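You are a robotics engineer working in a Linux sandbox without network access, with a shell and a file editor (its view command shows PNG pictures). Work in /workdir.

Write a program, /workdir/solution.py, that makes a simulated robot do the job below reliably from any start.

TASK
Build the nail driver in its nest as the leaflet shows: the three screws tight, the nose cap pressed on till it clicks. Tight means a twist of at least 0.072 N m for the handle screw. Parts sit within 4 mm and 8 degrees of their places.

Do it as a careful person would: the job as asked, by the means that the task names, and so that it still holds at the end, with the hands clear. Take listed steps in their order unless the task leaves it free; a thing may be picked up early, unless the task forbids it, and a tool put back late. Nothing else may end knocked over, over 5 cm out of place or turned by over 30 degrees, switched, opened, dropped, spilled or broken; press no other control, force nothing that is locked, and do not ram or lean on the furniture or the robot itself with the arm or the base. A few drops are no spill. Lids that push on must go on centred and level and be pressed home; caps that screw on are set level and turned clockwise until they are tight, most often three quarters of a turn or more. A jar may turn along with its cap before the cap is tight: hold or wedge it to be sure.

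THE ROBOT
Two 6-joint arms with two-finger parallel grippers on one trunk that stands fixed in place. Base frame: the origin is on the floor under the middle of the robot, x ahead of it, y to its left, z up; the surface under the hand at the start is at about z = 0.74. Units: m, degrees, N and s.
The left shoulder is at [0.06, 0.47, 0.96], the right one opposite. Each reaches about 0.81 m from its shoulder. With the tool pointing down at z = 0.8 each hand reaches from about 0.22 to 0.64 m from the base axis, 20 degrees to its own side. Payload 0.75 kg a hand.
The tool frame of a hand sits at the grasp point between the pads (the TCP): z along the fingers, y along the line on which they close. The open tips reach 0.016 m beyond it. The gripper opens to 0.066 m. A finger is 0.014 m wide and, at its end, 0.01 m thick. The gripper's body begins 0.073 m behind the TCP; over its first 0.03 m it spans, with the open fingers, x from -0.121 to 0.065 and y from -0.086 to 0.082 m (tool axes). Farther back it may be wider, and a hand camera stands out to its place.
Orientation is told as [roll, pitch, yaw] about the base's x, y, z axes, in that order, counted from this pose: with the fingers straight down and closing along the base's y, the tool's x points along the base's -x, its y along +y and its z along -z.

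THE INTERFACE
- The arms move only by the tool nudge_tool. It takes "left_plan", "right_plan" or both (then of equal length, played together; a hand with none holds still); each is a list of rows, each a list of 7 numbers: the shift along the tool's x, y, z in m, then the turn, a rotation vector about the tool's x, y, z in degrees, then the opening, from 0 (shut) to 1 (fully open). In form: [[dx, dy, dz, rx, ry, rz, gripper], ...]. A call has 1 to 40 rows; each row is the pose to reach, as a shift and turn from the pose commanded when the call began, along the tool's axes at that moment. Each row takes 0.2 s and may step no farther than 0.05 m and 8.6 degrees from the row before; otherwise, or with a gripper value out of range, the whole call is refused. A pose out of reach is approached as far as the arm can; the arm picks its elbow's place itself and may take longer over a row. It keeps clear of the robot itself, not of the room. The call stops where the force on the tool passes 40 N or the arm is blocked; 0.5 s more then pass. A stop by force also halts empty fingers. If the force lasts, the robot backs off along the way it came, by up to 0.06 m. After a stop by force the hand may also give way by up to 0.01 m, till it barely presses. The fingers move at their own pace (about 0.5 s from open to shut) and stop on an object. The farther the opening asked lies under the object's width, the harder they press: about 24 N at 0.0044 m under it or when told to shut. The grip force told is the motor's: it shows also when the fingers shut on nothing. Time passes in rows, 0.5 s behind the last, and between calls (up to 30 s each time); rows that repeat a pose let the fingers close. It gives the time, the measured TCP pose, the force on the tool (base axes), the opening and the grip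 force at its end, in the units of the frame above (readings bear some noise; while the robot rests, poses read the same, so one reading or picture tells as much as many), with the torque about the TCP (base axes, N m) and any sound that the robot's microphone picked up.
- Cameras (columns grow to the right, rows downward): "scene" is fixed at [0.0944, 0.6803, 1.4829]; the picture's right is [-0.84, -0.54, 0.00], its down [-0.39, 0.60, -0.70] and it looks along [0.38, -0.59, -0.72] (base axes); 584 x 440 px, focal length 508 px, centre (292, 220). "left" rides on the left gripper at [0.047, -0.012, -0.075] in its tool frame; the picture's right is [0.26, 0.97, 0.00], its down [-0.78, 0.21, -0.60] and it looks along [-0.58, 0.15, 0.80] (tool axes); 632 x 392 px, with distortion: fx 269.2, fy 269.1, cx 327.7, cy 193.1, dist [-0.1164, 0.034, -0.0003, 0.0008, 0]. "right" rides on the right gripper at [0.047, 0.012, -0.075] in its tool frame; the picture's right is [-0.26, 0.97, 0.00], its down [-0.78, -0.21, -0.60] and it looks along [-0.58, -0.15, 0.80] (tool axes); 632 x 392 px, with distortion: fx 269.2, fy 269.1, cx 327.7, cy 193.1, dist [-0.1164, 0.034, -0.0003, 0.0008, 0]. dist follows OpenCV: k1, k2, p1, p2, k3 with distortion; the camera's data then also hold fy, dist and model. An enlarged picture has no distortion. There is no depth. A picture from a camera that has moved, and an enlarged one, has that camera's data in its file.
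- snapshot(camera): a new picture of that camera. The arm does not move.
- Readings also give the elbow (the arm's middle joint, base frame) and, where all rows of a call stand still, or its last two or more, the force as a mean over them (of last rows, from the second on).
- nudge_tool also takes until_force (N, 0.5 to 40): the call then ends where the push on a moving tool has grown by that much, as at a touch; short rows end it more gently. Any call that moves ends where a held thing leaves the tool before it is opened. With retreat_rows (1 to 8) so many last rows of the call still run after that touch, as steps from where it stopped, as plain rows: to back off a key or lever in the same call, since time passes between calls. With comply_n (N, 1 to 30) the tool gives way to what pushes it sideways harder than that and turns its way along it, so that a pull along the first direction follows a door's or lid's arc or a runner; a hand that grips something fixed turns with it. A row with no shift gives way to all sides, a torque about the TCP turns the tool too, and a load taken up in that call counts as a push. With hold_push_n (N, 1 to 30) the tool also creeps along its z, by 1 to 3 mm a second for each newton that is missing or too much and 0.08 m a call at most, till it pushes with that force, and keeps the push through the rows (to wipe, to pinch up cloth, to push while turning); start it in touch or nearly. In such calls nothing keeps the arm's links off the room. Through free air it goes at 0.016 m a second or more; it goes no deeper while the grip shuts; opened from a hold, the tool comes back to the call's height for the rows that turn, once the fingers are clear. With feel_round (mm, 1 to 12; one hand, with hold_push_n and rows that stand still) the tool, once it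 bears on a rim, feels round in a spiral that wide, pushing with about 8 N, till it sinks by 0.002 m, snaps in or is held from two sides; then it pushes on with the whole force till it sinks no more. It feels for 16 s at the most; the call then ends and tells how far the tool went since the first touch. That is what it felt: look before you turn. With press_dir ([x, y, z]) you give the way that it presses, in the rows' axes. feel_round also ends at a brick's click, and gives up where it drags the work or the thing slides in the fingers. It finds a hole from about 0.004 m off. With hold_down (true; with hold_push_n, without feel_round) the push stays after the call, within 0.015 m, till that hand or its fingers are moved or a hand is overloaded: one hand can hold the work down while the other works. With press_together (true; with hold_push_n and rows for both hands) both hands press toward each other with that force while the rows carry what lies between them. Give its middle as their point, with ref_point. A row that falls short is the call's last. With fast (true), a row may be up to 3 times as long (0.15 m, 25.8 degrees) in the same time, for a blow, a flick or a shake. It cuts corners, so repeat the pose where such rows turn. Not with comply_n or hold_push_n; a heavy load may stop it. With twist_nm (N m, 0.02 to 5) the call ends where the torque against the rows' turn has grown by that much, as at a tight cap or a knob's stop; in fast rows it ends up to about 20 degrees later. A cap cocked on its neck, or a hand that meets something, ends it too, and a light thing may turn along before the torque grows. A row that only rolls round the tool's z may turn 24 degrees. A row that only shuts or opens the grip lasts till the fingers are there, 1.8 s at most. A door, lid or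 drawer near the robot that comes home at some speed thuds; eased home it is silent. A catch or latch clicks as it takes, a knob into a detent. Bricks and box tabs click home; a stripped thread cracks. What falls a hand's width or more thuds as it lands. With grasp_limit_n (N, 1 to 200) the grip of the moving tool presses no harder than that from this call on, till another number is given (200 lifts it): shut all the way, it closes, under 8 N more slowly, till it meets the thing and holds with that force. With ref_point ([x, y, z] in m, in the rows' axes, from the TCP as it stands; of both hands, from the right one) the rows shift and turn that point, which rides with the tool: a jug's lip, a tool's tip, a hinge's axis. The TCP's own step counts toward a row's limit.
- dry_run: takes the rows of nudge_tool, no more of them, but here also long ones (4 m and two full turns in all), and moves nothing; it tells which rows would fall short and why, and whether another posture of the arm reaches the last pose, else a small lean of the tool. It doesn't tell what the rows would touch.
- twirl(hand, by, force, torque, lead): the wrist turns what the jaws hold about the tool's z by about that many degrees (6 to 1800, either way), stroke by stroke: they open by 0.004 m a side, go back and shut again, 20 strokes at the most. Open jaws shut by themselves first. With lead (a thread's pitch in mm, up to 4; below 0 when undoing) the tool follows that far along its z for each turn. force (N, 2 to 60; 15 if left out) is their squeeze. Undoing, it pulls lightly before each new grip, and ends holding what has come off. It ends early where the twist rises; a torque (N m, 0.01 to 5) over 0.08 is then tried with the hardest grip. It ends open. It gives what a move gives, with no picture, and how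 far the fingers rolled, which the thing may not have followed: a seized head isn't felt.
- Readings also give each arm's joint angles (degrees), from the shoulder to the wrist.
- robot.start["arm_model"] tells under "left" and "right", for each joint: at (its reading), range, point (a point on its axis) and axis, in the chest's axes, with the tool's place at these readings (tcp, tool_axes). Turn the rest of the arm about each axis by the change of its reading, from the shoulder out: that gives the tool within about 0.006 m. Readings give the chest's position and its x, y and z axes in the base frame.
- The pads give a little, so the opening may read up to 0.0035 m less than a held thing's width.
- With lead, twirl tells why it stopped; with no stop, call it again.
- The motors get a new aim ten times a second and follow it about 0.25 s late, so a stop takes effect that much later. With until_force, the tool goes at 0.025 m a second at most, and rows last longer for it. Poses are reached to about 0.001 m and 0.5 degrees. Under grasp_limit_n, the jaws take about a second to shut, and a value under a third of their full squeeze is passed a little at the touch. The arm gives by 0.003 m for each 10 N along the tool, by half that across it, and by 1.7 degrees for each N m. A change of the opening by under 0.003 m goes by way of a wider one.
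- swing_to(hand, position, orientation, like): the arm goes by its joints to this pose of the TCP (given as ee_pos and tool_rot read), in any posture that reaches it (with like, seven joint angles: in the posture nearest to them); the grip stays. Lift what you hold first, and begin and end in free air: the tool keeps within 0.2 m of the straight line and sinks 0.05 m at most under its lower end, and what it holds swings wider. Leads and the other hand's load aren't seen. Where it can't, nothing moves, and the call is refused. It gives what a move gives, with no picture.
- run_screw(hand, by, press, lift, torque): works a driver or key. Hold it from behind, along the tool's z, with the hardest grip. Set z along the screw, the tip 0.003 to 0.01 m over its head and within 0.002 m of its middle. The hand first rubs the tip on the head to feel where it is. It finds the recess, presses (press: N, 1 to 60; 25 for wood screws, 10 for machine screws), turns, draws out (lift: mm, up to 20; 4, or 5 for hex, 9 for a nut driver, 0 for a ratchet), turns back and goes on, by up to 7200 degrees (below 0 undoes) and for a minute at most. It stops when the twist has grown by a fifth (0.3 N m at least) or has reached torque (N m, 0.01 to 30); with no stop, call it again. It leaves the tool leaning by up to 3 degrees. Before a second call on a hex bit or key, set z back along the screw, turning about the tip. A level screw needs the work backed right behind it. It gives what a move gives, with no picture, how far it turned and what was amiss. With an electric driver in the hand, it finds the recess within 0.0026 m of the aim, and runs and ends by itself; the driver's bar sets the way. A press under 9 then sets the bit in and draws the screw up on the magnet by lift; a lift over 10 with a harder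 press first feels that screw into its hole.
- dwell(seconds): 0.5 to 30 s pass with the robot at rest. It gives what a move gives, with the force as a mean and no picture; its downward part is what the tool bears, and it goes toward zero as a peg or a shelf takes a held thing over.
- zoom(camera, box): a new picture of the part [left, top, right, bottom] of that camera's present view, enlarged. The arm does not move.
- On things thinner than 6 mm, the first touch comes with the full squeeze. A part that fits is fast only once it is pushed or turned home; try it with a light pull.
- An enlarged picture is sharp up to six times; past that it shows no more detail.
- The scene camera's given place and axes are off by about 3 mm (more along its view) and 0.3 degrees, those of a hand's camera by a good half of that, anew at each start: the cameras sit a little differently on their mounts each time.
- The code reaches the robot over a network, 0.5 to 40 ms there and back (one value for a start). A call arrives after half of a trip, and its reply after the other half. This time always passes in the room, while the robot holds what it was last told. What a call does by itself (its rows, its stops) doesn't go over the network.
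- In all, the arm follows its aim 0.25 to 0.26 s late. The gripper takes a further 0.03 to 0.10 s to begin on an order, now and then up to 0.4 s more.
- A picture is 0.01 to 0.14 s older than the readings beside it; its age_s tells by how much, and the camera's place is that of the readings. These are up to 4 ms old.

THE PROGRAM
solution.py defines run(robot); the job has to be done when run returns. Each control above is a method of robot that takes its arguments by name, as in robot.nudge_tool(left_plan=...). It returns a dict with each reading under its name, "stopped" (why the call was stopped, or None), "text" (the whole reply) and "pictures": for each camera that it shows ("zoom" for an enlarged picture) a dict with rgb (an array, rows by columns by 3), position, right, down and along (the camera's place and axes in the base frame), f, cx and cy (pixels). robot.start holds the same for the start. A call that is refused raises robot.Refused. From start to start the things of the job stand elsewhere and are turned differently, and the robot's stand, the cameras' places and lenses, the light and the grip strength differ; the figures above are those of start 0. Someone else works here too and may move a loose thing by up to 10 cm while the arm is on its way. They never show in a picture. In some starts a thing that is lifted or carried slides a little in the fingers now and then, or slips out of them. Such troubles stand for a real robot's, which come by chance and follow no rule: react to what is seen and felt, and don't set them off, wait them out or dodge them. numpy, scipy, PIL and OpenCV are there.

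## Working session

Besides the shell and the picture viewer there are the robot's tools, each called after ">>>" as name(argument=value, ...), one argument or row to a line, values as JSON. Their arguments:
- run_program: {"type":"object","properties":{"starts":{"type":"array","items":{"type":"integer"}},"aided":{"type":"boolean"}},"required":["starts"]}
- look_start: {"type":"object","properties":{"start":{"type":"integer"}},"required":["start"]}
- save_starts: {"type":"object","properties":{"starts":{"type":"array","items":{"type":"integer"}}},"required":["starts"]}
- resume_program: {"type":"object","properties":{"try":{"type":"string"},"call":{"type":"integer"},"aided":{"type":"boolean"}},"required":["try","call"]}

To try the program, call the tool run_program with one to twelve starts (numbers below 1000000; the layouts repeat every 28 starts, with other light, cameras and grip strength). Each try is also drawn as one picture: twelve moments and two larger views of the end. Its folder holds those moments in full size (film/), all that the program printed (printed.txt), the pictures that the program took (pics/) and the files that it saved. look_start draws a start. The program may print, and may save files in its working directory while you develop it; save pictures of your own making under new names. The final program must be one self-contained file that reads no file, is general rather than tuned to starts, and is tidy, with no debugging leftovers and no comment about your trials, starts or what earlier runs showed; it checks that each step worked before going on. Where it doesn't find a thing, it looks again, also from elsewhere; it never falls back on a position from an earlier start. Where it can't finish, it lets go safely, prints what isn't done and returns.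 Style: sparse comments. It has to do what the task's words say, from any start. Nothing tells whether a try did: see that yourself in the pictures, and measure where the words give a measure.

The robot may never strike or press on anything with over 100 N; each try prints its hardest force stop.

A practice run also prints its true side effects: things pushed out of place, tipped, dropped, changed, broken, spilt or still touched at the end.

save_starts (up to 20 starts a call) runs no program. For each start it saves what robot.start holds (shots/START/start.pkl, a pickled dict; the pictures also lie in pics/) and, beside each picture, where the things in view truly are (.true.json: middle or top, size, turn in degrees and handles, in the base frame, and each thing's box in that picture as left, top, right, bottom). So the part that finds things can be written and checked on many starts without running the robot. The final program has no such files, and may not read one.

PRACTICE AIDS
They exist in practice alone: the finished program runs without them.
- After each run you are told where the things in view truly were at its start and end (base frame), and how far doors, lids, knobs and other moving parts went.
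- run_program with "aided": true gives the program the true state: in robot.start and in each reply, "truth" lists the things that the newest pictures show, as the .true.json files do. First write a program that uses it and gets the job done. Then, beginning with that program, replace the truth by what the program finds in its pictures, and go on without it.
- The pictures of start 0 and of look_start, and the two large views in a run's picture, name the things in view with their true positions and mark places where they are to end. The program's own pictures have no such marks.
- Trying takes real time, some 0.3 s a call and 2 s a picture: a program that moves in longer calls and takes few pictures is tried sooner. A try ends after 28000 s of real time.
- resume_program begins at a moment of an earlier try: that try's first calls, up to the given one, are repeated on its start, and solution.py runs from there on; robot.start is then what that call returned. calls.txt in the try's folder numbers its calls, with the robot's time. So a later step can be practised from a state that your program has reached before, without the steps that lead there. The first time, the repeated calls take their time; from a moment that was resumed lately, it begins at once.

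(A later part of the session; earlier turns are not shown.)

>>> run_program(
  starts=[84,85,86,88,89,91,93,95,97,100,103,105],
  aided=true,
)

```text
start 84: the program ran to its end; ended at 1823 s after 880 calls; force stops 6, the hardest at 40 N; side effects: none; picture: runs/035_start84/film.png
truly, at the start (base frame, m): pegged handle half middle [0.316, 0.263, 0.751], turned -130.0 degrees; collared nail tube middle [0.56, -0.085, 0.762], turned -8.0 degrees; brass ram middle [0.507, -0.036, 0.757], turned -8.0 degrees; ram spring middle [0.497, -0.11, 0.757], turned -8.0 degrees; nylon buffer middle [0.489, -0.165, 0.759], turned -8.0 degrees; release button middle [0.537, 0.087, 0.747], turned 162.0 degrees; button spring middle [0.483, -0.209, 0.752], turned -8.0 degrees; drilled handle half middle [0.528, 0.281, 0.749], turned -180.0 degrees; handle screw middle [0.321, 0.12, 0.76], turned -27.0 degrees; handle screw middle [0.284, 0.105, 0.754], turned -112.0 degrees; handle screw middle [0.372, -0.152, 0.754], turned -112.0 degrees; chrome nose cap middle [0.543, -0.209, 0.759], turned -8.0 degrees; electric cross screwdriver middle [0.44, -0.35, 0.899], turned -94.0 degrees; screw stand middle [0.312, -0.235, 0.751], turned -90.0 degrees; way bar (green end pushed in: it drives in; red: o middle [0.436, -0.349, 0.848], slid to 0.005 (shut -0.005, open 0.005); cross screwdriver middle [0.53, -0.355, 0.837], turned -94.0 degrees
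truly, at the end (base frame, m): pegged handle half middle [0.37, 0.04, 0.757], turned -90.0 degrees; collared nail tube middle [0.413, -0.077, 0.763], turned -179.0 degrees; brass ram middle [0.412, 0.009, 0.763], turned 5.0 degrees; ram spring middle [0.412, 0.056, 0.762], turned -173.0 degrees; nylon buffer middle [0.413, 0.089, 0.762], turned 0.0 degrees; release button middle [0.537, 0.087, 0.747], turned 162.0 degrees; button spring middle [0.484, -0.209, 0.753], turned -9.0 degrees; drilled handle half middle [0.528, 0.281, 0.749], turned -180.0 degrees; handle screw middle [0.321, 0.12, 0.76], turned -27.0 degrees; handle screw middle [0.369, 0.15, 0.754], turned 127.0 degrees; handle screw middle [0.372, -0.152, 0.754], turned -112.0 degrees; chrome nose cap middle [0.545, -0.21, 0.759], turned 170.0 degrees; electric cross screwdriver middle [0.44, -0.35, 0.899], turned -94.0 degrees; way bar (green end pushed in: it drives in; red: o middle [0.436, -0.349, 0.848], slid to 0.005 (shut -0.005, open 0.005); rusty striker middle [0.392, 0.63, 0.792], turned -90.0 degrees; pillar spacer middle [0.322, -0.53, 0.755], turned -90.0 degrees
truly, parts that move: way bar (green end pushed in: it drives in; red: o slides from -5 (shut) to 5 (open) mm: 5 at the start, 5 to 5 on the way, 5 at the end; electric cross screwdriver shaft turns from 0 (shut) to 360 (open) degrees: -0 at the start, -0 to -0 on the way, -0 at the end
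UNDONE ['the ram spring is not in its place', 'the button spring is not in its place']

start 85: the program ran to its end; ended at 893 s after 414 calls; force stops 2, the hardest at 40 N; side effects: none; picture: runs/035_start85/film.png
truly, at the start (base frame, m): pegged handle half middle [0.424, 0.288, 0.751], turned -173.0 degrees; collared nail tube middle [0.596, -0.196, 0.762], turned 0.0 degrees; brass ram middle [0.537, -0.155, 0.757], turned -1.0 degrees; ram spring middle [0.537, -0.229, 0.757], turned -1.0 degrees; nylon buffer middle [0.536, -0.284, 0.759], turned -1.0 degrees; release button middle [0.326, 0.081, 0.747], turned 161.0 degrees; button spring middle [0.535, -0.329, 0.752], turned -1.0 degrees; drilled handle half middle [0.647, 0.244, 0.749], turned -37.0 degrees; handle screw middle [0.448, -0.169, 0.76], turned 127.0 degrees; handle screw middle [0.424, -0.063, 0.76], turned 92.0 degrees; handle screw middle [0.409, -0.26, 0.754], turned -64.0 degrees; chrome nose cap middle [0.595, -0.321, 0.759], turned -1.0 degrees; electric cross screwdriver middle [0.494, -0.422, 0.899], turned -107.0 degrees; screw stand middle [0.362, -0.335, 0.751], turned -90.0 degrees; cross screwdriver middle [0.58, -0.449, 0.837], turned -107.0 degrees; works board middle [0.568, -0.234, 0.749], turned -91.0 degrees
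truly, at the end (base frame, m): pegged handle half middle [0.419, -0.06, 0.757], turned -90.0 degrees; collared nail tube middle [0.462, -0.177, 0.763], turned -2.0 degrees; brass ram middle [0.431, -0.269, 0.749], turned -1.0 degrees; ram spring middle [0.538, -0.229, 0.757], turned 179.0 degrees; nylon buffer middle [0.462, -0.011, 0.762], turned 0.0 degrees; release button middle [0.326, 0.081, 0.747], turned 161.0 degrees; drilled handle half middle [0.647, 0.244, 0.749], turned -37.0 degrees; handle screw middle [0.37, -0.137, 0.76], turned -73.0 degrees; handle screw middle [0.363, -0.217, 0.754], turned -13.0 degrees; handle screw middle [0.396, -0.251, 0.743], turned 61.0 degrees; chrome nose cap middle [0.595, -0.321, 0.759], turned 0.0 degrees; electric cross screwdriver middle [0.494, -0.422, 0.899], turned -107.0 degrees; cross screwdriver middle [0.58, -0.449, 0.837], turned -107.0 degrees; striker stand middle [0.442, 0.53, 0.76], turned -90.0 degrees; pillar spacer middle [0.372, -0.63, 0.755], turned -90.0 degrees; yellow die spring middle [0.442, -0.624, 0.758], turned -90.0 degrees
truly, parts that move: way bar (green end pushed in: it drives in; red: o slides from -5 (shut) to 5 (open) mm: 5 at the start, 5 to 5 on the way, 5 at the end; electric cross screwdriver shaft turns from 0 (shut) to 360 (open) degrees: -0 at the start, -0 to -0 on the way, -0 at the end
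UNDONE ['the ram is not in its place', 'the ram spring is not in its place']

start 86: the program ran to its end; ended at 769 s after 376 calls; force stops 4, the hardest at 40 N; side effects: none; picture: runs/035_start86/film.png
truly, at the start (base frame, m): pegged handle half middle [0.342, 0.15, 0.751], turned -94.0 degrees; collared nail tube middle [0.541, -0.202, 0.762], turned -17.0 degrees; brass ram middle [0.497, -0.145, 0.757], turned -17.0 degrees; ram spring middle [0.475, -0.216, 0.757], turned -17.0 degrees; nylon buffer middle [0.458, -0.269, 0.759], turned -17.0 degrees; release button middle [0.547, 0.256, 0.747], turned 104.0 degrees; button spring middle [0.445, -0.312, 0.752], turned -17.0 degrees; drilled handle half middle [0.508, 0.093, 0.749], turned -105.0 degrees; handle screw middle [0.334, -0.094, 0.76], turned -95.0 degrees; handle screw middle [0.303, -0.22, 0.754], turned 97.0 degrees; handle screw middle [0.353, -0.034, 0.76], turned 18.0 degrees; chrome nose cap middle [0.505, -0.321, 0.759], turned -17.0 degrees; electric cross screwdriver middle [0.397, -0.429, 0.899], turned -100.0 degrees; way bar (green end pushed in: it drives in; red: o middle [0.392, -0.428, 0.848], slid to 0.005 (shut -0.005, open 0.005); cross screwdriver middle [0.485, -0.445, 0.837], turned -100.0 degrees; electric cross screwdriver shaft middle [0.398, -0.429, 0.795], turned to -0.0 degrees (shut 0.0, open 360.0)
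truly, at the end (base frame, m): pegged handle half middle [0.38, -0.056, 0.769], turned -94.0 degrees; collared nail tube middle [0.414, -0.176, 0.764], turned 22.0 degrees; brass ram middle [0.421, -0.078, 0.776], turned 173.0 degrees; ram spring middle [0.473, -0.216, 0.757], turned -17.0 degrees; nylon buffer middle [0.426, -0.011, 0.781], turned 146.0 degrees; release button middle [0.547, 0.256, 0.747], turned 104.0 degrees; button spring middle [0.443, -0.311, 0.752], turned -17.0 degrees; drilled handle half middle [0.508, 0.093, 0.749], turned -105.0 degrees; handle screw middle [0.334, -0.094, 0.76], turned -95.0 degrees; handle screw middle [0.303, -0.22, 0.754], turned 97.0 degrees; handle screw middle [0.336, -0.141, 0.76], turned 122.0 degrees; chrome nose cap middle [0.503, -0.321, 0.759], turned -17.0 degrees; electric cross screwdriver middle [0.397, -0.429, 0.899], turned -100.0 degrees; way bar (green end pushed in: it drives in; red: o middle [0.392, -0.428, 0.848], slid to 0.005 (shut -0.005, open 0.005); cross screwdriver middle [0.485, -0.445, 0.837], turned -100.0 degrees; rusty striker middle [0.392, 0.53, 0.792], turned -90.0 degrees
truly, parts that move: way bar (green end pushed in: it drives in; red: o slides from -5 (shut) to 5 (open) mm: 5 at the start, 5 to 5 on the way, 5 at the end; electric cross screwdriver shaft turns from 0 (shut) to 360 (open) degrees: -0 at the start, -0 to -0 on the way, -0 at the end
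UNDONE ['the ram is not in its place', 'the ram spring is not in its place']

start 88: the program ran to its end; ended at 774 s after 412 calls; force stops 4, the hardest at 40 N; side effects: nd spring is still touched; picture: runs/035_start88/film.png
truly, at the start (base frame, m): pegged handle half middle [0.322, 0.257, 0.751], turned -107.0 degrees; collared nail tube middle [0.573, -0.134, 0.762], turned -5.0 degrees; brass ram middle [0.518, -0.087, 0.757], turned -5.0 degrees; ram spring middle [0.511, -0.161, 0.757], turned -5.0 degrees; nylon buffer middle [0.506, -0.216, 0.759], turned -5.0 degrees; release button middle [0.563, 0.314, 0.747], turned -20.0 degrees; button spring middle [0.502, -0.261, 0.752], turned -5.0 degrees; drilled handle half middle [0.548, 0.144, 0.749], turned -88.0 degrees; handle screw middle [0.363, -0.014, 0.76], turned 102.0 degrees; handle screw middle [0.369, -0.059, 0.76], turned 86.0 degrees; handle screw middle [0.565, -0.395, 0.754], turned 46.0 degrees; chrome nose cap middle [0.562, -0.258, 0.759], turned -5.0 degrees; electric cross screwdriver middle [0.402, -0.373, 0.899], turned -108.0 degrees; way bar (green end pushed in: it drives in; red: o middle [0.397, -0.372, 0.848], slid to 0.005 (shut -0.005, open 0.005); cross screwdriver middle [0.487, -0.402, 0.837], turned -108.0 degrees; electric cross screwdriver shaft middle [0.402, -0.374, 0.795], turned to -0.0 degrees (shut 0.0, open 360.0)
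truly, at the end (base frame, m): pegged handle half middle [0.369, -0.011, 0.757], turned -90.0 degrees; collared nail tube middle [0.412, -0.128, 0.763], turned -1.0 degrees; brass ram middle [0.411, -0.043, 0.763], turned -2.0 degrees; ram spring middle [0.336, -0.157, 0.814], turned -67.0 degrees; nylon buffer middle [0.411, 0.039, 0.762], turned 0.0 degrees; release button middle [0.563, 0.314, 0.747], turned -20.0 degrees; button spring middle [0.501, -0.261, 0.752], turned -5.0 degrees; drilled handle half middle [0.548, 0.144, 0.749], turned -88.0 degrees; handle screw middle [0.363, -0.014, 0.76], turned 102.0 degrees; handle screw middle [0.332, -0.064, 0.76], turned 3.0 degrees; handle screw middle [0.565, -0.395, 0.754], turned 46.0 degrees; chrome nose cap middle [0.562, -0.257, 0.759], turned -5.0 degrees; screw stand middle [0.312, -0.285, 0.751], turned -90.0 degrees; works board middle [0.541, -0.168, 0.749], turned -95.0 degrees; way bar (green end pushed in: it drives in; red: o middle [0.397, -0.372, 0.848], slid to 0.005 (shut -0.005, open 0.005); electric cross screwdriver shaft middle [0.402, -0.374, 0.795], turned to -0.0 degrees (shut 0.0, open 360.0)
truly, parts that move: way bar (green end pushed in: it drives in; red: o slides from -5 (shut) to 5 (open) mm: 5 at the start, 5 to 5 on the way, 5 at the end; electric cross screwdriver shaft turns from 0 (shut) to 360 (open) degrees: -0 at the start, -0 to -0 on the way, -0 at the end
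UNDONE ['the ram spring is not in its place', 'the button spring is not in its place']

start 89: the program ran to its end; ended at 1861 s after 1244 calls; force stops 32, the hardest at 40 N; side effects: none; picture: runs/035_start89/film.png
truly, at the start (base frame, m): pegged handle half middle [0.391, 0.213, 0.751], turned 91.0 degrees; collared nail tube middle [0.618, -0.075, 0.762], turned 7.0 degrees; brass ram middle [0.554, -0.041, 0.757], turned 7.0 degrees; ram spring middle [0.564, -0.115, 0.757], turned 7.0 degrees; nylon buffer middle [0.57, -0.17, 0.759], turned 7.0 degrees; release button middle [0.571, 0.086, 0.747], turned -3.0 degrees; button spring middle [0.575, -0.214, 0.752], turned 7.0 degrees; drilled handle half middle [0.566, 0.231, 0.749], turned 126.0 degrees; handle screw middle [0.431, -0.227, 0.754], turned -99.0 degrees; handle screw middle [0.468, -0.196, 0.754], turned -20.0 degrees; handle screw middle [0.598, -0.272, 0.754], turned -158.0 degrees; chrome nose cap middle [0.634, -0.198, 0.759], turned 7.0 degrees; electric cross screwdriver middle [0.472, -0.422, 0.899], turned -75.0 degrees; way bar (green end pushed in: it drives in; red: o middle [0.468, -0.423, 0.848], slid to 0.005 (shut -0.005, open 0.005); cross screwdriver middle [0.559, -0.399, 0.837], turned -75.0 degrees; screw stand middle [0.362, -0.285, 0.751], turned -90.0 degrees
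truly, at the end (base frame, m): pegged handle half middle [0.419, -0.01, 0.757], turned -90.0 degrees; collared nail tube middle [0.462, -0.128, 0.763], turned -179.0 degrees; brass ram middle [0.462, -0.042, 0.763], turned -176.0 degrees; release button middle [0.422, 0.022, 0.763], turned -90.0 degrees; drilled handle half middle [0.419, -0.01, 0.771], turned -90.0 degrees; handle screw middle [0.456, 0.056, 0.774], turned 24.0 degrees; handle screw middle [0.434, -0.067, 0.774], turned -172.0 degrees; chrome nose cap middle [0.634, -0.197, 0.759], turned 7.0 degrees; electric cross screwdriver middle [0.47, -0.42, 0.899], turned -75.0 degrees; way bar (green end pushed in: it drives in; red: o middle [0.467, -0.422, 0.848], slid to 0.005 (shut -0.005, open 0.005); rusty striker middle [0.442, 0.58, 0.792], turned -90.0 degrees; cross screwdriver middle [0.559, -0.399, 0.837], turned -75.0 degrees; electric cross screwdriver shaft middle [0.473, -0.421, 0.795], turned to -15195.1 degrees (shut 0.0, open 360.0); pillar spacer middle [0.372, -0.58, 0.755], turned -90.0 degrees; yellow die spring middle [0.442, -0.574, 0.758], turned -90.0 degrees; striker stand middle [0.442, 0.58, 0.76], turned -90.0 degrees
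truly, parts that move: way bar (green end pushed in: it drives in; red: o slides from -5 (shut) to 5 (open) mm: 5 at the start, 5 to 5 on the way, 5 at the end; electric cross screwdriver shaft turns from 0 (shut) to 360 (open) degrees: -0 at the start, -15195.1 to -0 on the way, -15195.1 at the end; electric cross screwdriver shaft turns from 0 (shut) to 360 (open) degrees: -0.3 at the start, -0.3 to -0.3 on the way, -0.3 at the end; electric cross screwdriver shaft turns from 0 (shut) to 360 (open) degrees: -0.3 at the start, -0.3 to -0.3 on the way, -0.3 at the end; electric cross screwdriver shaft turns from 0 (shut) to 360 (open) degrees: -0.3 at the start, -0.3 to -0.3 on the way, -0.3 at the end; electric cross screwdriver shaft turns from 0 (shut) to 360 (open) degrees: -0.3 at the start, -0.3 to -0.3 on the way, -0.3 at the end; electric cross screwdriver shaft turns from 0 (shut) to 360 (open) degrees: -0.3 at the start, -0.3 to -0.3 on the way, -0.3 at the end; electric cross screwdriver shaft turns from 0 (shut) to 360 (open) degrees: -0.3 at the start, -0.3 to -0.3 on the way, -0.3 at the end
UNDONE ['the cap is not in its place', 'a screw is not tight']

start 91: the program ran to its end; ended at 780 s after 405 calls; force stops 3, the hardest at 40 N; side effects: none; picture: runs/035_start91/film.png
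truly, at the start (base frame, m): pegged handle half middle [0.401, 0.24, 0.751], turned -156.0 degrees; collared nail tube middle [0.618, -0.177, 0.762], turned -6.0 degrees; brass ram middle [0.564, -0.13, 0.757], turned -6.0 degrees; ram spring middle [0.556, -0.204, 0.757], turned -6.0 degrees; nylon buffer middle [0.55, -0.258, 0.759], turned -6.0 degrees; release button middle [0.562, 0.045, 0.747], turned 49.0 degrees; button spring middle [0.545, -0.303, 0.752], turned -6.0 degrees; drilled handle half middle [0.621, 0.314, 0.749], turned 91.0 degrees; handle screw middle [0.423, -0.055, 0.76], turned -118.0 degrees; handle screw middle [0.311, -0.09, 0.754], turned -157.0 degrees; handle screw middle [0.383, -0.156, 0.76], turned 18.0 degrees; chrome nose cap middle [0.606, -0.301, 0.759], turned -6.0 degrees; screw stand middle [0.362, -0.335, 0.751], turned -90.0 degrees; electric cross screwdriver middle [0.508, -0.457, 0.899], turned -65.0 degrees; way bar (green end pushed in: it drives in; red: o middle [0.504, -0.459, 0.848], slid to 0.005 (shut -0.005, open 0.005); cross screwdriver middle [0.59, -0.419, 0.837], turned -65.0 degrees
truly, at the end (base frame, m): pegged handle half middle [0.419, -0.06, 0.757], turned -90.0 degrees; collared nail tube middle [0.462, -0.178, 0.763], turned -178.0 degrees; brass ram middle [0.461, -0.085, 0.763], turned -180.0 degrees; ram spring middle [0.389, -0.233, 0.749], turned 1.0 degrees; nylon buffer middle [0.462, -0.011, 0.762], turned -180.0 degrees; release button middle [0.562, 0.045, 0.747], turned 49.0 degrees; drilled handle half middle [0.621, 0.314, 0.749], turned 91.0 degrees; handle screw middle [0.353, -0.195, 0.747], turned 174.0 degrees; handle screw middle [0.311, -0.09, 0.754], turned -157.0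 degrees; handle screw middle [0.383, -0.156, 0.76], turned 18.0 degrees; chrome nose cap middle [0.606, -0.3, 0.759], turned 174.0 degrees; electric cross screwdriver middle [0.508, -0.457, 0.899], turned -65.0 degrees; way bar (green end pushed in: it drives in; red: o middle [0.504, -0.459, 0.848], slid to 0.005 (shut -0.005, open 0.005); rusty striker middle [0.442, 0.53, 0.792], turned -90.0 degrees; striker stand middle [0.442, 0.53, 0.76], turned -90.0 degrees; pillar spacer middle [0.372, -0.63, 0.755], turned -90.0 degrees
truly, parts that move: way bar (green end pushed in: it drives in; red: o slides from -5 (shut) to 5 (open) mm: 5 at the start, 5 to 5 on the way, 5 at the end; electric cross screwdriver shaft turns from 0 (shut) to 360 (open) degrees: -0 at the start, -0 to -0 on the way, -0 at the end
UNDONE ['the ram spring is not in its place', 'the button spring is not in its place']

start 93: the program ran to its end; ended at 940 s after 440 calls; force stops 3, the hardest at 40 N; side effects: none; picture: runs/035_start93/film.png
truly, at the start (base frame, m): pegged handle half middle [0.343, 0.156, 0.751], turned -78.0 degrees; collared nail tube middle [0.544, -0.182, 0.762], turned 10.0 degrees; brass ram middle [0.479, -0.152, 0.757], turned 10.0 degrees; ram spring middle [0.492, -0.225, 0.757], turned 10.0 degrees; nylon buffer middle [0.501, -0.28, 0.759], turned 10.0 degrees; release button middle [0.47, -0.049, 0.747], turned 22.0 degrees; button spring middle [0.509, -0.324, 0.752], turned 10.0 degrees; drilled handle half middle [0.534, 0.144, 0.749], turned 7.0 degrees; handle screw middle [0.368, -0.084, 0.76], turned -137.0 degrees; handle screw middle [0.321, -0.026, 0.76], turned -68.0 degrees; handle screw middle [0.341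, -0.147, 0.76], turned 163.0 degrees; chrome nose cap middle [0.566, -0.305, 0.759], turned 10.0 degrees; electric cross screwdriver middle [0.435, -0.412, 0.899], turned -104.0 degrees; screw stand middle [0.312, -0.335, 0.751], turned -90.0 degrees; cross screwdriver middle [0.523, -0.433, 0.837], turned -104.0 degrees; screwdriver block middle [0.48, -0.423, 0.775], turned -104.0 degrees
truly, at the end (base frame, m): pegged handle half middle [0.37, -0.06, 0.757], turned -90.0 degrees; collared nail tube middle [0.412, -0.177, 0.763], turned -2.0 degrees; brass ram middle [0.412, -0.084, 0.763], turned -1.0 degrees; ram spring middle [0.467, -0.006, 0.749], turned 1.0 degrees; nylon buffer middle [0.413, -0.01, 0.762], turned 0.0 degrees; release button middle [0.47, -0.049, 0.747], turned 22.0 degrees; button spring middle [0.503, -0.325, 0.752], turned 8.0 degrees; drilled handle half middle [0.534, 0.144, 0.749], turned 7.0 degrees; handle screw middle [0.332, -0.111, 0.76], turned 78.0 degrees; handle screw middle [0.365, 0.057, 0.754], turned -57.0 degrees; handle screw middle [0.341, -0.147, 0.76], turned 163.0 degrees; chrome nose cap middle [0.562, -0.308, 0.759], turned -172.0 degrees; electric cross screwdriver middle [0.435, -0.412, 0.899], turned -104.0 degrees; way bar (green end pushed in: it drives in; red: o middle [0.431, -0.411, 0.848], slid to 0.005 (shut -0.005, open 0.005); rusty striker middle [0.392, 0.53, 0.792], turned -90.0 degrees; cross screwdriver middle [0.523, -0.433, 0.837], turned -104.0 degrees
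truly, parts that move: electric cross screwdriver shaft turns from 0 (shut) to 360 (open) degrees: -0 at the start, -0 to -0 on the way, -0 at the end; way bar (green end pushed in: it drives in; red: o slides from -5 (shut) to 5 (open) mm: 5 at the start, 5 to 5 on the way, 5 at the end
UNDONE ['the ram spring is not in its place', 'the button spring is not in its place']

start 95: the program ran to its end; ended at 1434 s after 789 calls; force stops 13, the hardest at 40 N; side effects: none; picture: runs/035_start95/film.png
truly, at the start (base frame, m): pegged handle half middle [0.368, 0.058, 0.751], turned 8.0 degrees; collared nail tube middle [0.563, -0.237, 0.762], turned 0.0 degrees; brass ram middle [0.504, -0.196, 0.757], turned 0.0 degrees; ram spring middle [0.504, -0.271, 0.757], turned 0.0 degrees; nylon buffer middle [0.504, -0.326, 0.759], turned 0.0 degrees; release button middle [0.542, -0.11, 0.747], turned -146.0 degrees; button spring middle [0.504, -0.371, 0.752], turned 0.0 degrees; drilled handle half middle [0.727, 0.127, 0.749], turned 7.0 degrees; handle screw middle [0.415, -0.095, 0.76], turned -40.0 degrees; handle screw middle [0.261, -0.031, 0.754], turned 42.0 degrees; handle screw middle [0.371, -0.271, 0.754], turned -123.0 degrees; chrome nose cap middle [0.564, -0.362, 0.759], turned 0.0 degrees; electric cross screwdriver middle [0.443, -0.454, 0.899], turned -88.0 degrees; way bar (green end pushed in: it drives in; red: o middle [0.439, -0.454, 0.848], slid to 0.005 (shut -0.005, open 0.005); cross screwdriver middle [0.533, -0.45, 0.837], turned -88.0 degrees; screw stand middle [0.312, -0.385, 0.751], turned -90.0 degrees
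truly, at the end (base frame, m): pegged handle half middle [0.369, -0.11, 0.757], turned -90.0 degrees; collared nail tube middle [0.412, -0.228, 0.763], turned 0.0 degrees; brass ram middle [0.411, -0.136, 0.763], turned 1.0 degrees; ram spring middle [0.41, -0.079, 0.769], turned 23.0 degrees; nylon buffer middle [0.411, -0.061, 0.764], turned -63.0 degrees; release button middle [0.542, -0.11, 0.747], turned -146.0 degrees; drilled handle half middle [0.727, 0.127, 0.749], turned 7.0 degrees; handle screw middle [0.331, -0.162, 0.76], turned 60.0 degrees; handle screw middle [0.261, -0.031, 0.754], turned 42.0 degrees; handle screw middle [0.371, -0.271, 0.754], turned -123.0 degrees; chrome nose cap middle [0.563, -0.362, 0.759], turned 179.0 degrees; electric cross screwdriver middle [0.443, -0.454, 0.899], turned -88.0 degrees; way bar (green end pushed in: it drives in; red: o middle [0.439, -0.454, 0.848], slid to 0.005 (shut -0.005, open 0.005); rusty striker middle [0.392, 0.48, 0.792], turned -90.0 degrees; cross screwdriver middle [0.533, -0.45, 0.837], turned -88.0 degrees; electric cross screwdriver shaft middle [0.444, -0.454, 0.795], turned to -0.0 degrees (shut 0.0, open 360.0)
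truly, parts that move: way bar (green end pushed in: it drives in; red: o slides from -5 (shut) to 5 (open) mm: 5 at the start, 5 to 5 on the way, 5 at the end; electric cross screwdriver shaft turns from 0 (shut) to 360 (open) degrees: -0 at the start, -0 to -0 on the way, -0 at the end
UNDONE ['the ram spring is not in its place', 'the button spring is not in its place']

start 97: the program ran to its end; ended at 902 s after 457 calls; force stops 2, the hardest at 40 N; side effects: nd spring is still touched; picture: runs/035_start97/film.png
truly, at the start (base frame, m): pegged handle half middle [0.404, 0.193, 0.751], turned 106.0 degrees; collared nail tube middle [0.587, -0.182, 0.762], turned -20.0 degrees; brass ram middle [0.546, -0.124, 0.757], turned -20.0 degrees; ram spring middle [0.521, -0.193, 0.757], turned -20.0 degrees; nylon buffer middle [0.501, -0.245, 0.759], turned -20.0 degrees; release button middle [0.645, 0.276, 0.747], turned -175.0 degrees; button spring middle [0.486, -0.287, 0.752], turned -20.0 degrees; drilled handle half middle [0.596, 0.146, 0.749], turned -94.0 degrees; handle screw middle [0.394, 0.031, 0.76], turned -12.0 degrees; handle screw middle [0.43, -0.263, 0.754], turned 75.0 degrees; handle screw middle [0.402, -0.163, 0.754], turned 162.0 degrees; chrome nose cap middle [0.545, -0.3, 0.759], turned -20.0 degrees; electric cross screwdriver middle [0.408, -0.417, 0.899], turned -92.0 degrees; way bar (green end pushed in: it drives in; red: o middle [0.404, -0.417, 0.848], slid to 0.005 (shut -0.005, open 0.005); cross screwdriver middle [0.498, -0.421, 0.837], turned -92.0 degrees; electric cross screwdriver shaft middle [0.409, -0.417, 0.795], turned to -0.0 degrees (shut 0.0, open 360.0)
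truly, at the end (base frame, m): pegged handle half middle [0.343, -0.133, 0.756], turned -41.0 degrees; collared nail tube middle [0.459, -0.18, 0.761], turned 68.0 degrees; brass ram middle [0.394, -0.124, 0.767], turned -126.0 degrees; ram spring middle [0.298, -0.51, 1.081], turned 103.0 degrees; nylon buffer middle [0.333, -0.07, 0.771], turned 53.0 degrees; release button middle [0.645, 0.276, 0.747], turned -175.0 degrees; button spring middle [0.486, -0.287, 0.752], turned 160.0 degrees; drilled handle half middle [0.596, 0.146, 0.749], turned -94.0 degrees; handle screw middle [0.475, 0.109, 0.754], turned 26.0 degrees; handle screw middle [0.408, -0.178, 0.743], turned -167.0 degrees; chrome nose cap middle [0.546, -0.3, 0.759], turned 160.0 degrees; electric cross screwdriver middle [0.408, -0.417, 0.899], turned -92.0 degrees; way bar (green end pushed in: it drives in; red: o middle [0.404, -0.417, 0.848], slid to 0.005 (shut -0.005, open 0.005); cross screwdriver middle [0.498, -0.421, 0.837], turned -92.0 degrees; electric cross screwdriver shaft middle [0.409, -0.417, 0.795], turned to -0.0 degrees (shut 0.0, open 360.0); rusty striker middle [0.442, 0.58, 0.792], turned -90.0 degrees
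truly, parts that move: way bar (green end pushed in: it drives in; red: o slides from -5 (shut) to 5 (open) mm: 5 at the start, 5 to 5 on the way, 5 at the end; electric cross screwdriver shaft turns from 0 (shut) to 360 (open) degrees: -0 at the start, -0 to -0 on the way, -0 at the end
UNDONE ['the ram spring is not in its place', 'the button spring is not in its place']

start 100: the program ran to its end; ended at 913 s after 433 calls; force stops 0; side effects: none; picture: runs/035_start100/film.png
truly, at the start (base frame, m): pegged handle half middle [0.326, 0.267, 0.751], turned -95.0 degrees; collared nail tube middle [0.528, -0.038, 0.762], turned 2.0 degrees; brass ram middle [0.468, 0.001, 0.757], turned 2.0 degrees; ram spring middle [0.471, -0.074, 0.757], turned 2.0 degrees; nylon buffer middle [0.473, -0.129, 0.759], turned 2.0 degrees; release button middle [0.341, -0.069, 0.747], turned -2.0 degrees; button spring middle [0.474, -0.174, 0.752], turned 2.0 degrees; drilled handle half middle [0.565, 0.378, 0.749], turned 78.0 degrees; handle screw middle [0.346, 0.115, 0.76], turned -14.0 degrees; handle screw middle [0.265, -0.085, 0.754], turned 61.0 degrees; handle screw middle [0.413, -0.137, 0.754], turned -158.0 degrees; chrome nose cap middle [0.534, -0.163, 0.759], turned 2.0 degrees; electric cross screwdriver middle [0.427, -0.266, 0.899], turned -91.0 degrees; way bar (green end pushed in: it drives in; red: o middle [0.422, -0.266, 0.848], slid to 0.005 (shut -0.005, open 0.005); cross screwdriver middle [0.517, -0.268, 0.837], turned -91.0 degrees; screw stand middle [0.277, -0.166, 0.751], turned -95.0 degrees
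truly, at the end (base frame, m): pegged handle half middle [0.32, 0.09, 0.757], turned -90.0 degrees; collared nail tube middle [0.363, -0.028, 0.763], turned -179.0 degrees; brass ram middle [0.363, 0.061, 0.763], turned 180.0 degrees; ram spring middle [0.363, 0.109, 0.762], turned -178.0 degrees; nylon buffer middle [0.362, 0.14, 0.762], turned -180.0 degrees; release button middle [0.341, -0.069, 0.747], turned -2.0 degrees; button spring middle [0.281, -0.289, 0.744], turned 32.0 degrees; drilled handle half middle [0.565, 0.378, 0.749], turned 78.0 degrees; handle screw middle [0.29, 0.201, 0.754], turned -167.0 degrees; handle screw middle [0.265, -0.085, 0.754], turned 61.0 degrees; handle screw middle [0.413, -0.137, 0.754], turned -158.0 degrees; chrome nose cap middle [0.54, -0.166, 0.759], turned -178.0 degrees; electric cross screwdriver middle [0.427, -0.266, 0.899], turned -91.0 degrees; yellow die spring middle [0.342, -0.539, 0.758], turned -90.0 degrees; yellow die spring middle [0.342, -0.474, 0.758], turned -90.0 degrees; pillar spacer middle [0.272, -0.48, 0.755], turned -90.0 degrees
truly, parts that move: way bar (green end pushed in: it drives in; red: o slides from -5 (shut) to 5 (open) mm: 5 at the start, 5 to 5 on the way, 5 at the end; electric cross screwdriver shaft turns from 0 (shut) to 360 (open) degrees: -0 at the start, -0 to -0 on the way, -0 at the end
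UNDONE ['the button spring is not in its place', 'the button is not in its place']

start 103: the program ran to its end; ended at 1078 s after 616 calls; force stops 0; side effects: none; picture: runs/035_start103/film.png
truly, at the start (base frame, m): pegged handle half middle [0.384, 0.079, 0.751], turned -89.0 degrees; collared nail tube middle [0.613, -0.24, 0.762], turned -2.0 degrees; brass ram middle [0.556, -0.196, 0.757], turned -3.0 degrees; ram spring middle [0.553, -0.27, 0.757], turned -3.0 degrees; nylon buffer middle [0.55, -0.325, 0.759], turned -3.0 degrees; release button middle [0.622, -0.11, 0.747], turned 61.0 degrees; button spring middle [0.548, -0.37, 0.752], turned -3.0 degrees; drilled handle half middle [0.566, -0.006, 0.749], turned 5.0 degrees; handle screw middle [0.412, -0.308, 0.754], turned 118.0 degrees; handle screw middle [0.443, -0.368, 0.754], turned -160.0 degrees; handle screw middle [0.366, -0.263, 0.754], turned -178.0 degrees; chrome nose cap middle [0.608, -0.364, 0.759], turned -3.0 degrees; electric cross screwdriver middle [0.483, -0.493, 0.899], turned -75.0 degrees; way bar (green end pushed in: it drives in; red: o middle [0.479, -0.494, 0.848], slid to 0.005 (shut -0.005, open 0.005); screw stand middle [0.362, -0.385, 0.751], turned -90.0 degrees; cross screwdriver middle [0.57, -0.47, 0.837], turned -75.0 degrees
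truly, at the end (base frame, m): pegged handle half middle [0.419, -0.111, 0.757], turned -90.0 degrees; collared nail tube middle [0.462, -0.228, 0.763], turned -1.0 degrees; brass ram middle [0.462, -0.143, 0.763], turned -3.0 degrees; ram spring middle [0.347, -0.27, 0.749], turned 1.0 degrees; nylon buffer middle [0.462, -0.061, 0.763], turned 0.0 degrees; release button middle [0.622, -0.11, 0.747], turned 61.0 degrees; drilled handle half middle [0.595, -0.072, 0.749], turned 4.0 degrees; handle screw middle [0.412, -0.308, 0.754], turned 118.0 degrees; handle screw middle [0.394, -0.121, 0.76], turned -48.0 degrees; handle screw middle [0.379, -0.249, 0.743], turned -150.0 degrees; chrome nose cap middle [0.607, -0.364, 0.759], turned -2.0 degrees; electric cross screwdriver middle [0.483, -0.493, 0.899], turned -75.0 degrees; way bar (green end pushed in: it drives in; red: o middle [0.479, -0.494, 0.848], slid to 0.005 (shut -0.005, open 0.005); cross screwdriver middle [0.57, -0.47, 0.837], turned -75.0 degrees; electric cross screwdriver shaft middle [0.484, -0.493, 0.795], turned to -0.0 degrees (shut 0.0, open 360.0); rusty striker middle [0.442, 0.48, 0.792], turned -90.0 degrees
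truly, parts that move: way bar (green end pushed in: it drives in; red: o slides from -5 (shut) to 5 (open) mm: 5 at the start, 5 to 5 on the way, 5 at the end; electric cross screwdriver shaft turns from 0 (shut) to 360 (open) degrees: -0 at the start, -0 to -0 on the way, -0 at the end
UNDONE ['the ram spring is not in its place', 'the button spring is not in its place']

start 105: the program ran to its end; ended at 890 s after 429 calls; force stops 7, the hardest at 40 N; side effects: nd spring is still touched; picture: runs/035_start105/film.png
truly, at the start (base frame, m): pegged handle half middle [0.531, 0.186, 0.751], turned -89.0 degrees; collared nail tube middle [0.626, -0.074, 0.762], turned -5.0 degrees; brass ram middle [0.571, -0.028, 0.757], turned -5.0 degrees; ram spring middle [0.565, -0.102, 0.757], turned -5.0 degrees; nylon buffer middle [0.56, -0.157, 0.759], turned -5.0 degrees; release button middle [0.469, -0.173, 0.747], turned -123.0 degrees; button spring middle [0.556, -0.202, 0.752], turned -5.0 degrees; drilled handle half middle [0.632, 0.379, 0.749], turned 157.0 degrees; handle screw middle [0.517, -0.023, 0.743], turned 88.0 degrees; handle screw middle [0.314, 0.04, 0.754], turned 116.0 degrees; handle screw middle [0.336, -0.069, 0.754], turned 135.0 degrees; chrome nose cap middle [0.616, -0.198, 0.759], turned -5.0 degrees; electric cross screwdriver middle [0.458, -0.291, 0.899], turned -94.0 degrees; screw stand middle [0.362, -0.185, 0.751], turned -90.0 degrees; cross screwdriver middle [0.548, -0.297, 0.837], turned -94.0 degrees; screwdriver block middle [0.504, -0.294, 0.775], turned -94.0 degrees
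truly, at the end (base frame, m): pegged handle half middle [0.419, 0.09, 0.757], turned -90.0 degrees; collared nail tube middle [0.462, -0.028, 0.763], turned -179.0 degrees; brass ram middle [0.462, 0.067, 0.763], turned -180.0 degrees; ram spring middle [0.47, 0.106, 0.795], turned 13.0 degrees; nylon buffer middle [0.462, 0.139, 0.762], turned 180.0 degrees; release button middle [0.469, -0.173, 0.747], turned -123.0 degrees; drilled handle half middle [0.632, 0.379, 0.749], turned 157.0 degrees; handle screw middle [0.314, 0.04, 0.754], turned 116.0 degrees; handle screw middle [0.336, -0.069, 0.754], turned 135.0 degrees; screw stand middle [0.362, -0.185, 0.751], turned -90.0 degrees; works board middle [0.603, -0.105, 0.749], turned -96.0 degrees; electric cross screwdriver middle [0.458, -0.291, 0.899], turned -94.0 degrees; screwdriver block middle [0.504, -0.294, 0.775], turned -94.0 degrees; cross screwdriver middle [0.548, -0.297, 0.837], turned -94.0 degrees; leaflet middle [0.81, -0.003, 0.873], turned -86.0 degrees
truly, parts that move: way bar (green end pushed in: it drives in; red: o slides from -5 (shut) to 5 (open) mm: 5 at the start, 5 to 5 on the way, 5 at the end
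UNDONE ['the ram spring is not in its place', 'the button spring is not in its place']
```

```bash
cd /workdir; for s in 84 88 91 93 100; do echo "== $s"; awk '/CHECKPOINT ram$/{p=1} p' runs/035_start$s/log.txt | grep -v "^left\|^chest\|^stop\|^right\|align\|^  " | head -24 | sed 's/ [0-9]*s / /; s/  */ /g; s/stopped in row/row/' | cut -c1-150; done
```

```text
== 84
551 CHECKPOINT ram
551 PLAN ram ('right', 0.72, 6, 0.0, array([ 0.25, 0.17, -0.95]), array([ 0.26, 0. , -0.97]))
553 sight ram 0.71 [ 0.24 -0.25 -0.95 -0.04 0.06 -0.03]
557 pick miss [-0.04 -0.89 0.24] width 16.8
559 lifted [0.92] [-1.13 -0.25 0.3 -0.02 -1.29 -0.44]
560 STOP row 12 (right hand): the held thing left the tool; the commanded pose is now the measured one 0
561 LOST ram [([0.507, -0.036, 0.784], 90, -3.0)]
561 FIND ram [409.84 22.71 801.85]
567 inspect ram [409.84 22.71 801.85] 4 0.45 False
584 inspect ram [484. 14. 748.75] 4 0.99 1.0
584 PLAN ram ('left', 0.71, 6, 0.0, array([ 0.08, -0.26, -0.96]), array([ 0.09, 0. , -1. ]))
587 sight ram 0.97 [ 1.05 0.91 -1.15 -0.03 -0.07 0.11]
593 pick miss [-0.4 -0.32 -0.22] width 16.8
595 lifted [0.96] [-1.19 0.17 0.89 0.06 0.52 0.02]
599 over right [0.84 0.52] [ 0.22 -0.31 -0.06 0.97 -1.4 0.96]
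612 step 0 [ 0.33 -0.01 -2.92] high 2.9 3.0 [0.79 0.75] [-0.02 0.02 0.19 -0. 0.1 0. ] T[-4, 1, 3] t88 y5.0
615 step 0 [ 0.95 -1.02 -3.84] high 3.8 3.9 [0.67 0.83] [-0.02 0. 0.05 -0.01 0.12 0.05] T[1, 2, 4] t88 y5.0
618 step 1 [ 1.04 -0.66 -2.74] high 1.8 3.6 [0.86 0.88] [-0.23 0.13 0.31 0.09 1.86 0.29] T[3, 1, 3] t88 y5.0
621 step 2 [ 0.98 -1. -2.11] high 1.6 2.5 [0.83 0.87] [-0.07 0.07 0.28 0.19 0.96 0.21] T[2, 1, 3] t89 y2.0
626 check ram 0 [0.93 0.63] [0.78 0.38 0.67 0.66 0.45 0.31 0.16 0.3 ] [ 0.92 -0.66 -0.68 0.29 0.72 0.8 ] T[2, 0, 0] t90 y0.0
627 TRUTH ram True True T[2, 0, 0] t90 y0.0
627 CHECKPOINT ram_spring
627 PLAN ram spring ('right', 1.57, 6, 0.5, array([ 0.26, 0. , -0.97]), array([ 0.26, 0.09, -0.96]))
630 sight ram spring 0.70 [-0.37 2.51 -1.71 0.27 0.05 -1.21]
== 88
222 CHECKPOINT ram
222 PLAN ram ('right', 0.45, 6, 0.9, array([ 0.09, 0.17, -0.98]), array([ 0.09, 0. , -1. ]))
224 sight ram 0.55 [-0.8 -1.91 1.56 0. -0.19 0.05]
227 pick miss [ 0.9 -0.09 0.84] width 17.0
229 lifted [0.87] [-1.17 -0.26 0.09 -0.22 -0.86 -0.12]
233 over left [0.81 0.66] [ 0.32 0.24 -0.85 -0.77 1.08 0.12]
241 step 0 [-0.19 0.11 -1.55] high 0.9 2.1 [0.83 0.54] [-0.79 -0.19 1.82 -2.45 -0.77 -0.26] T[-6, 1, 5] t89 y-173.0
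244 step 0 [ 2.66 1.75 -0.27] high 0.0 0.5 [0.81 0.39] [-0.39 -0.18 0.38 -0.14 0.2 0.04] T[-1, -1, 4] t90 y-179.0
249 check ram 0 [0.88 0.66] [0.77] [-0.27 -0.2 -0.88 -0.61 -0.09 -0.28] T[-2, 0, 0] t90 y0.0
250 TRUTH ram True True T[-2, 0, 0] t90 y0.0
250 CHECKPOINT ram_spring
250 PLAN ram spring ('right', 0.59, 6, 0.1, array([ 0.17, 0. , -0.98]), array([ 0.17, 0.09, -0.98]))
252 sight ram spring 0.71 [-0.47 -1.61 -1.35 -0.29 0.23 0.44]
256 pick miss [-0.52 -0.32 -0.87] width 16.5
258 lifted [0.68] [-0.02 -0.01 0.32 0.01 -4.04 -0.08]
262 over left [0.53 0.68] [ 0.21 -0.13 -0.03 0.01 12.18 -0.42]
276 step 0 [ 0.81 -0.33 -3.11] high 3.1 3.2 [0.44 0.77] [-0.03 -0.01 0.02 0. -0.43 -0.07] T[0, 1, 16] t85 y-17.0
279 step 1 [2.02 0.03 3.09] high -7.2 1.1 [0.53 0.8 ] [ 2.14 0.2 1.21 0.02 -13.14 0.29] T[1, 0, 10] t82 y-24.0
282 step 0 [ 2.06 0.28 -4.79] high 0.9 8.6 [0.55 0.6 ] [ 0.36 0.09 -0.62 0. 11.41 0.01] T[1, 0, 3] t96 y17.0
285 step 1 [ 0.83 -0.58 -3.32] high -1.2 7.9 [0.57 0.64] [-0.38 0.11 -1.4 0.01 14.27 -0.1 ] T[1, 1, 1] t84 y-16.0
288 step 2 [-3.96 1.56 -4.33] high -0.6 9.2 [0.53 0.75] [ -0.31 -0.02 0.49 -0.02 -15.7 0.14] T[7, -1, 5] t76 y-38.0
297 step 0 [-1.61 0.59 2.22] high -7.2 2.8 [0.53 0.85] [ -0.66 -0.05 0.91 -0.02 -15.65 0.03] T[4, 0, 11] t79 y-32.0
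300 step 0 [ 0.02 -0.08 -3.95] high 2.3 5.6 [0.58 0.67] [-0.35 -0.04 0.46 -0.01 4.41 0.06] T[1, 0, 4] t95 y13.0
303 step 1 [ 0.62 -0.53 -3.22] high 0.5 6.0 [0.53 0.78] [ 0.07 0.01 -1.31 0.02 8.54 -0.04] T[0, 1, 2] t90 y1.0
== 91
225 CHECKPOINT ram
225 PLAN ram ('right', 0.68, 6, 0.0, array([ 0.08, 0.26, -0.96]), array([ 0.09, 0. , -1. ]))
227 sight ram 0.53 [ 0.21 -0.63 -0.36 -0.05 0.05 -0.31]
233 pick miss [-0.08 0.6 -0.29] width 17.1
235 lifted [0.8] [ 0.89 -0.29 0.78 -0.16 1.11 -0.07]
239 over left [0.87 0.78] [ 0.96 0.3 -0.66 -0.15 -1.66 -0.39]
250 step 0 [ 0.48 -0.05 -1.31] high 1.3 1.4 [0.8 0.75] [ 0.02 -0.04 0.58 -0.06 -0.05 0.11] T[-5, 0, 2] t89 y-178.0
253 step 0 [ 1.83 -0.25 -0.82] high 0.0 1.6 [0.82 0.56] [-0.12 -0.18 0.7 -0.03 -1.73 -0.31] T[1, 1, 2] t89 y-178.0
258 check ram 0 [1. 0.62] [0.81 0.53 0.67 0.67 0.4 0.53 0.21 0.24] [ 1.14 -0.71 -1.35 0.35 -3.42 0.12] T[1, 0, 0] t90 y180.0
259 TRUTH ram True True T[1, 0, 0] t90 y180.0
259 CHECKPOINT ram_spring
259 PLAN ram spring ('right', 0.54, 6, 0.9, array([ 0.09, 0.09, -0.99]), array([ 0.09, 0.09, -0.99]))
261 sight ram spring 0.67 [-1.02 -1.55 0.13 -0.14 0.06 -0.15]
264 pick miss [-0.66 -0.63 -0.48] width 16.7
266 lifted [0.71] [ 0.01 -0.08 0.12 -0.04 4.16 0.02]
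270 over left [0.68 0.62] [ 0.91 0. -1.06 -0.01 -3.15 -0.12]
276 step 0 [ 0.02 -0.27 -0.21] high -0.9 1.3 [0.66 0.67] [-0.07 -0.02 0.15 -0.03 -3.58 0.07] T[1, 1, 13] t89 y-4.0
279 step 0 [ 1.32 -0.37 -4.59] high 3.3 5.9 [0.69 0.6 ] [ 0.14 0.02 -0.04 0. 4.11 0.04] T[-1, 2, 4] t93 y8.0
280 STOP row 25 (right hand): the force on the tool passed its limit at 40 N (the readings are from after the stop); the commanded pose is now the mea
283 step 1 [ 1.33 -0.99 -3.94] high 1.2 6.7 [0.64 0.77] [ 0.73 0.39 -2.15 0.19 8.75 0.36] T[-1, 1, 2] t89 y-3.0
284 STOP row 26 (right hand): the force on the tool passed its limit at 40 N (the readings are from after the stop); the commanded pose is now the mea
287 step 2 [ 1.19 -0.82 -6.7 ] high 1.5 11.9 [0.72 0.85] [ 0.31 -0.22 -2.87 -0.19 17.08 0.09] T[-1, 2, 5] t86 y-9.0
324 STOP None t_elbow: [0.2339, -0.2211, 1.0053]
327 step 0 [-50.41 38.19 3.36] high -4.5 -2.2 [0.74 0. ] [-0.07 0. -0.01 0. -1.85 -0.01] T[52, -37, 7] t64 y-48.0
== 93
312 CHECKPOINT ram
312 PLAN ram ('right', 0.06, 6, 0.0, array([-0.09, 0. , -1. ]), array([-0.09, 0. , -1. ]))
314 sight ram 0.93 [ 1.85 -0.82 0.82 0.01 -0.13 -0.18]
318 pick miss [-0.02 0.3 0.77] width 21.2
320 LOST ram [([0.479, -0.152, 0.757], 90, 10.0)]
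320 FIND ram [ 480.28 -152.12 757. ]
330 PLAN ram ('right', 0.06, 6, 0.0, array([-0.09, 0. , -1. ]), array([-0.09, 0. , -1. ]))
332 sight ram 0.92 [ 0.3 -0.7 -0.09 -0.09 -0.19 0.01]
339 pick miss [-0.08 0.29 0.3 ] width 17.0
341 lifted [0.82] [ 0.32 -0.06 -1.53 0.03 -1.74 0.37]
345 over left [0.87 0.73] [ 0.1 0.26 -0.32 -0.07 3.44 0.02]
358 step 0 [ 0.78 -0.63 -4.11] high 3.4 4.9 [0.91 0.73] [ 0.22 0.31 -0.33 -3.79 0.22 0.1 ] T[-7, 1, 5] t88 y-43.0
361 step 1 [ 3.19 1.05 -1.81] high 1.5 2.2 [0.84 0.67] [-0.03 -0.12 0.4 -0.16 -0.1 0.08] T[-8, -1, 3] t89 y-142.0
364 step 0 [ 4.09 1.21 -4.18] high 3.6 4.8 [0.87 0.7 ] [ 0.68 0.07 -0.5 0.05 -1.95 -0.22] T[-2, -1, 5] t89 y-146.0
367 step 1 [ 3. 0.82 -2.05] high 1.5 2.7 [0.81 0.69] [ 0.1 0.04 -0.12 -0.08 0.51 -0.35] T[0, 0, 2] t91 y166.0
372 check ram 0 [0.93 0.58] [0.75 0.37 0.41 0.42 0.26 0.34 0.18 0.16] [-1.26 -0.67 -0.4 -1.23 -0.54 -0.68] T[0, 0, 0] t90 y0.0
373 TRUTH ram True True T[0, 0, 0] t90 y0.0
373 CHECKPOINT ram_spring
373 PLAN ram spring ('right', 0.06, 6, 0.0, array([-0.09, 0. , -1. ]), array([-0.09, 0. , -1. ]))
375 sight ram spring 0.88 [ 0.46 -1.4 1.25 0.15 0.21 -1.19]
386 pick miss [ 1.16 0.55 -0.7 ] width 16.8
388 lifted [0.63] [-0.97 -0.09 -0.41 -0.03 -0.18 0.19]
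392 over left [0.62 0.46] [ 0.54 0.15 -1.27 0.05 -0.71 -0.11]
402 step 0 [ 2.54 -0.27 -3.66] high -0.7 8.0 [0.8 0.48] [ 0.15 -0.28 -2.59 -0.04 13.73 0.33] T[-1, 1, 15] t95 y64.0
== 100
280 CHECKPOINT ram
280 PLAN ram ('left', 0.34, 6, 0.0, array([ 0.17, -0.17, -0.97]), array([ 0.17, 0. , -0.98]))
282 sight ram 0.82 [ 0.72 1.5 -1.6 0.13 -0.19 0.66]
289 pick miss [ 0.99 -0.12 -0.27] width 16.7
291 lifted [0.96] [-0.05 0.25 1.45 0.09 -1.44 0.31]
295 over right [0.88 0.32] [-0.3 0.03 1.22 -0.03 -0.78 0.41]
303 step 0 [-0.28 -0.95 -1.76] high 1.6 1.9 [0.94 0.32] [-0.09 0.02 0.17 0.16 0.02 0.22] T[-5, 2, 5] t87 y-155.0
306 step 0 [ 4.75 -0.96 -0.94] high 0.8 1.1 [0.96 0.2 ] [-0.02 0.01 -0.02 0. -0.14 0.04] T[-2, 2, 5] t87 y-158.0
311 check ram 0 [0.63 0.83] [0.73 0.55 0.44 0.5 0.41 0.41 0.26 0.19] [-1.52 -0.31 -0.49 0.24 2.32 0.15] T[-1, 1, 0] t90 y180.0
312 TRUTH ram True True T[-1, 1, 0] t90 y180.0
312 CHECKPOINT ram_spring
312 PLAN ram spring ('left', 1.97, 6, 0.0, array([ 0.33, -0.26, -0.91]), array([ 0.34, 0. , -0.94]))
314 sight ram spring 0.59 [ 0.43 2.97 -2.02 0.17 -0.12 0.61]
317 pick miss [-0.6 0.96 -0.4 ] width 16.3
319 lifted [0.67] [ 1.51 -0.07 2.05 0.01 17.2 -0.04]
323 over right [0.45 0.63] [ 0.22 0.09 0.67 -0.02 7.94 -0.29]
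329 step 0 [-1.42 -1.28 -0.44] high -0.8 1.7 [0.58 0.47] [-0.12 -0.01 0.09 0.01 3.91 -0.04] T[3, 2, 17] t111 y118.0
332 step 0 [ 0.03 -0.48 -5.14] high 4.5 5.8 [0.67 0.52] [ 0.21 0.03 0.08 -0.01 -2.04 -0.05] T[2, 1, 9] t112 y119.0
335 step 1 [-3.39 -0.19 0.75] high -3.2 1.7 [0.57 0.37] [ 0.49 0.05 0.19 -0.02 -7.98 -0.09] T[5, 1, 3] t109 y122.0
340 check ram spring 0 [0.73 0.67] [0.7] [-1.09 -0.03 0.5 -0.06 0.07 1.1 ] T[4, 1, -1] t90 y-178.0
341 TRUTH ram spring True True T[4, 1, -1] t90 y-178.0
341 CHECKPOINT button_spring
341 PLAN button spring None
341 ASIDE button spring 2.7 ('right', array([388.32, -4.21, -1.6 ]))
```

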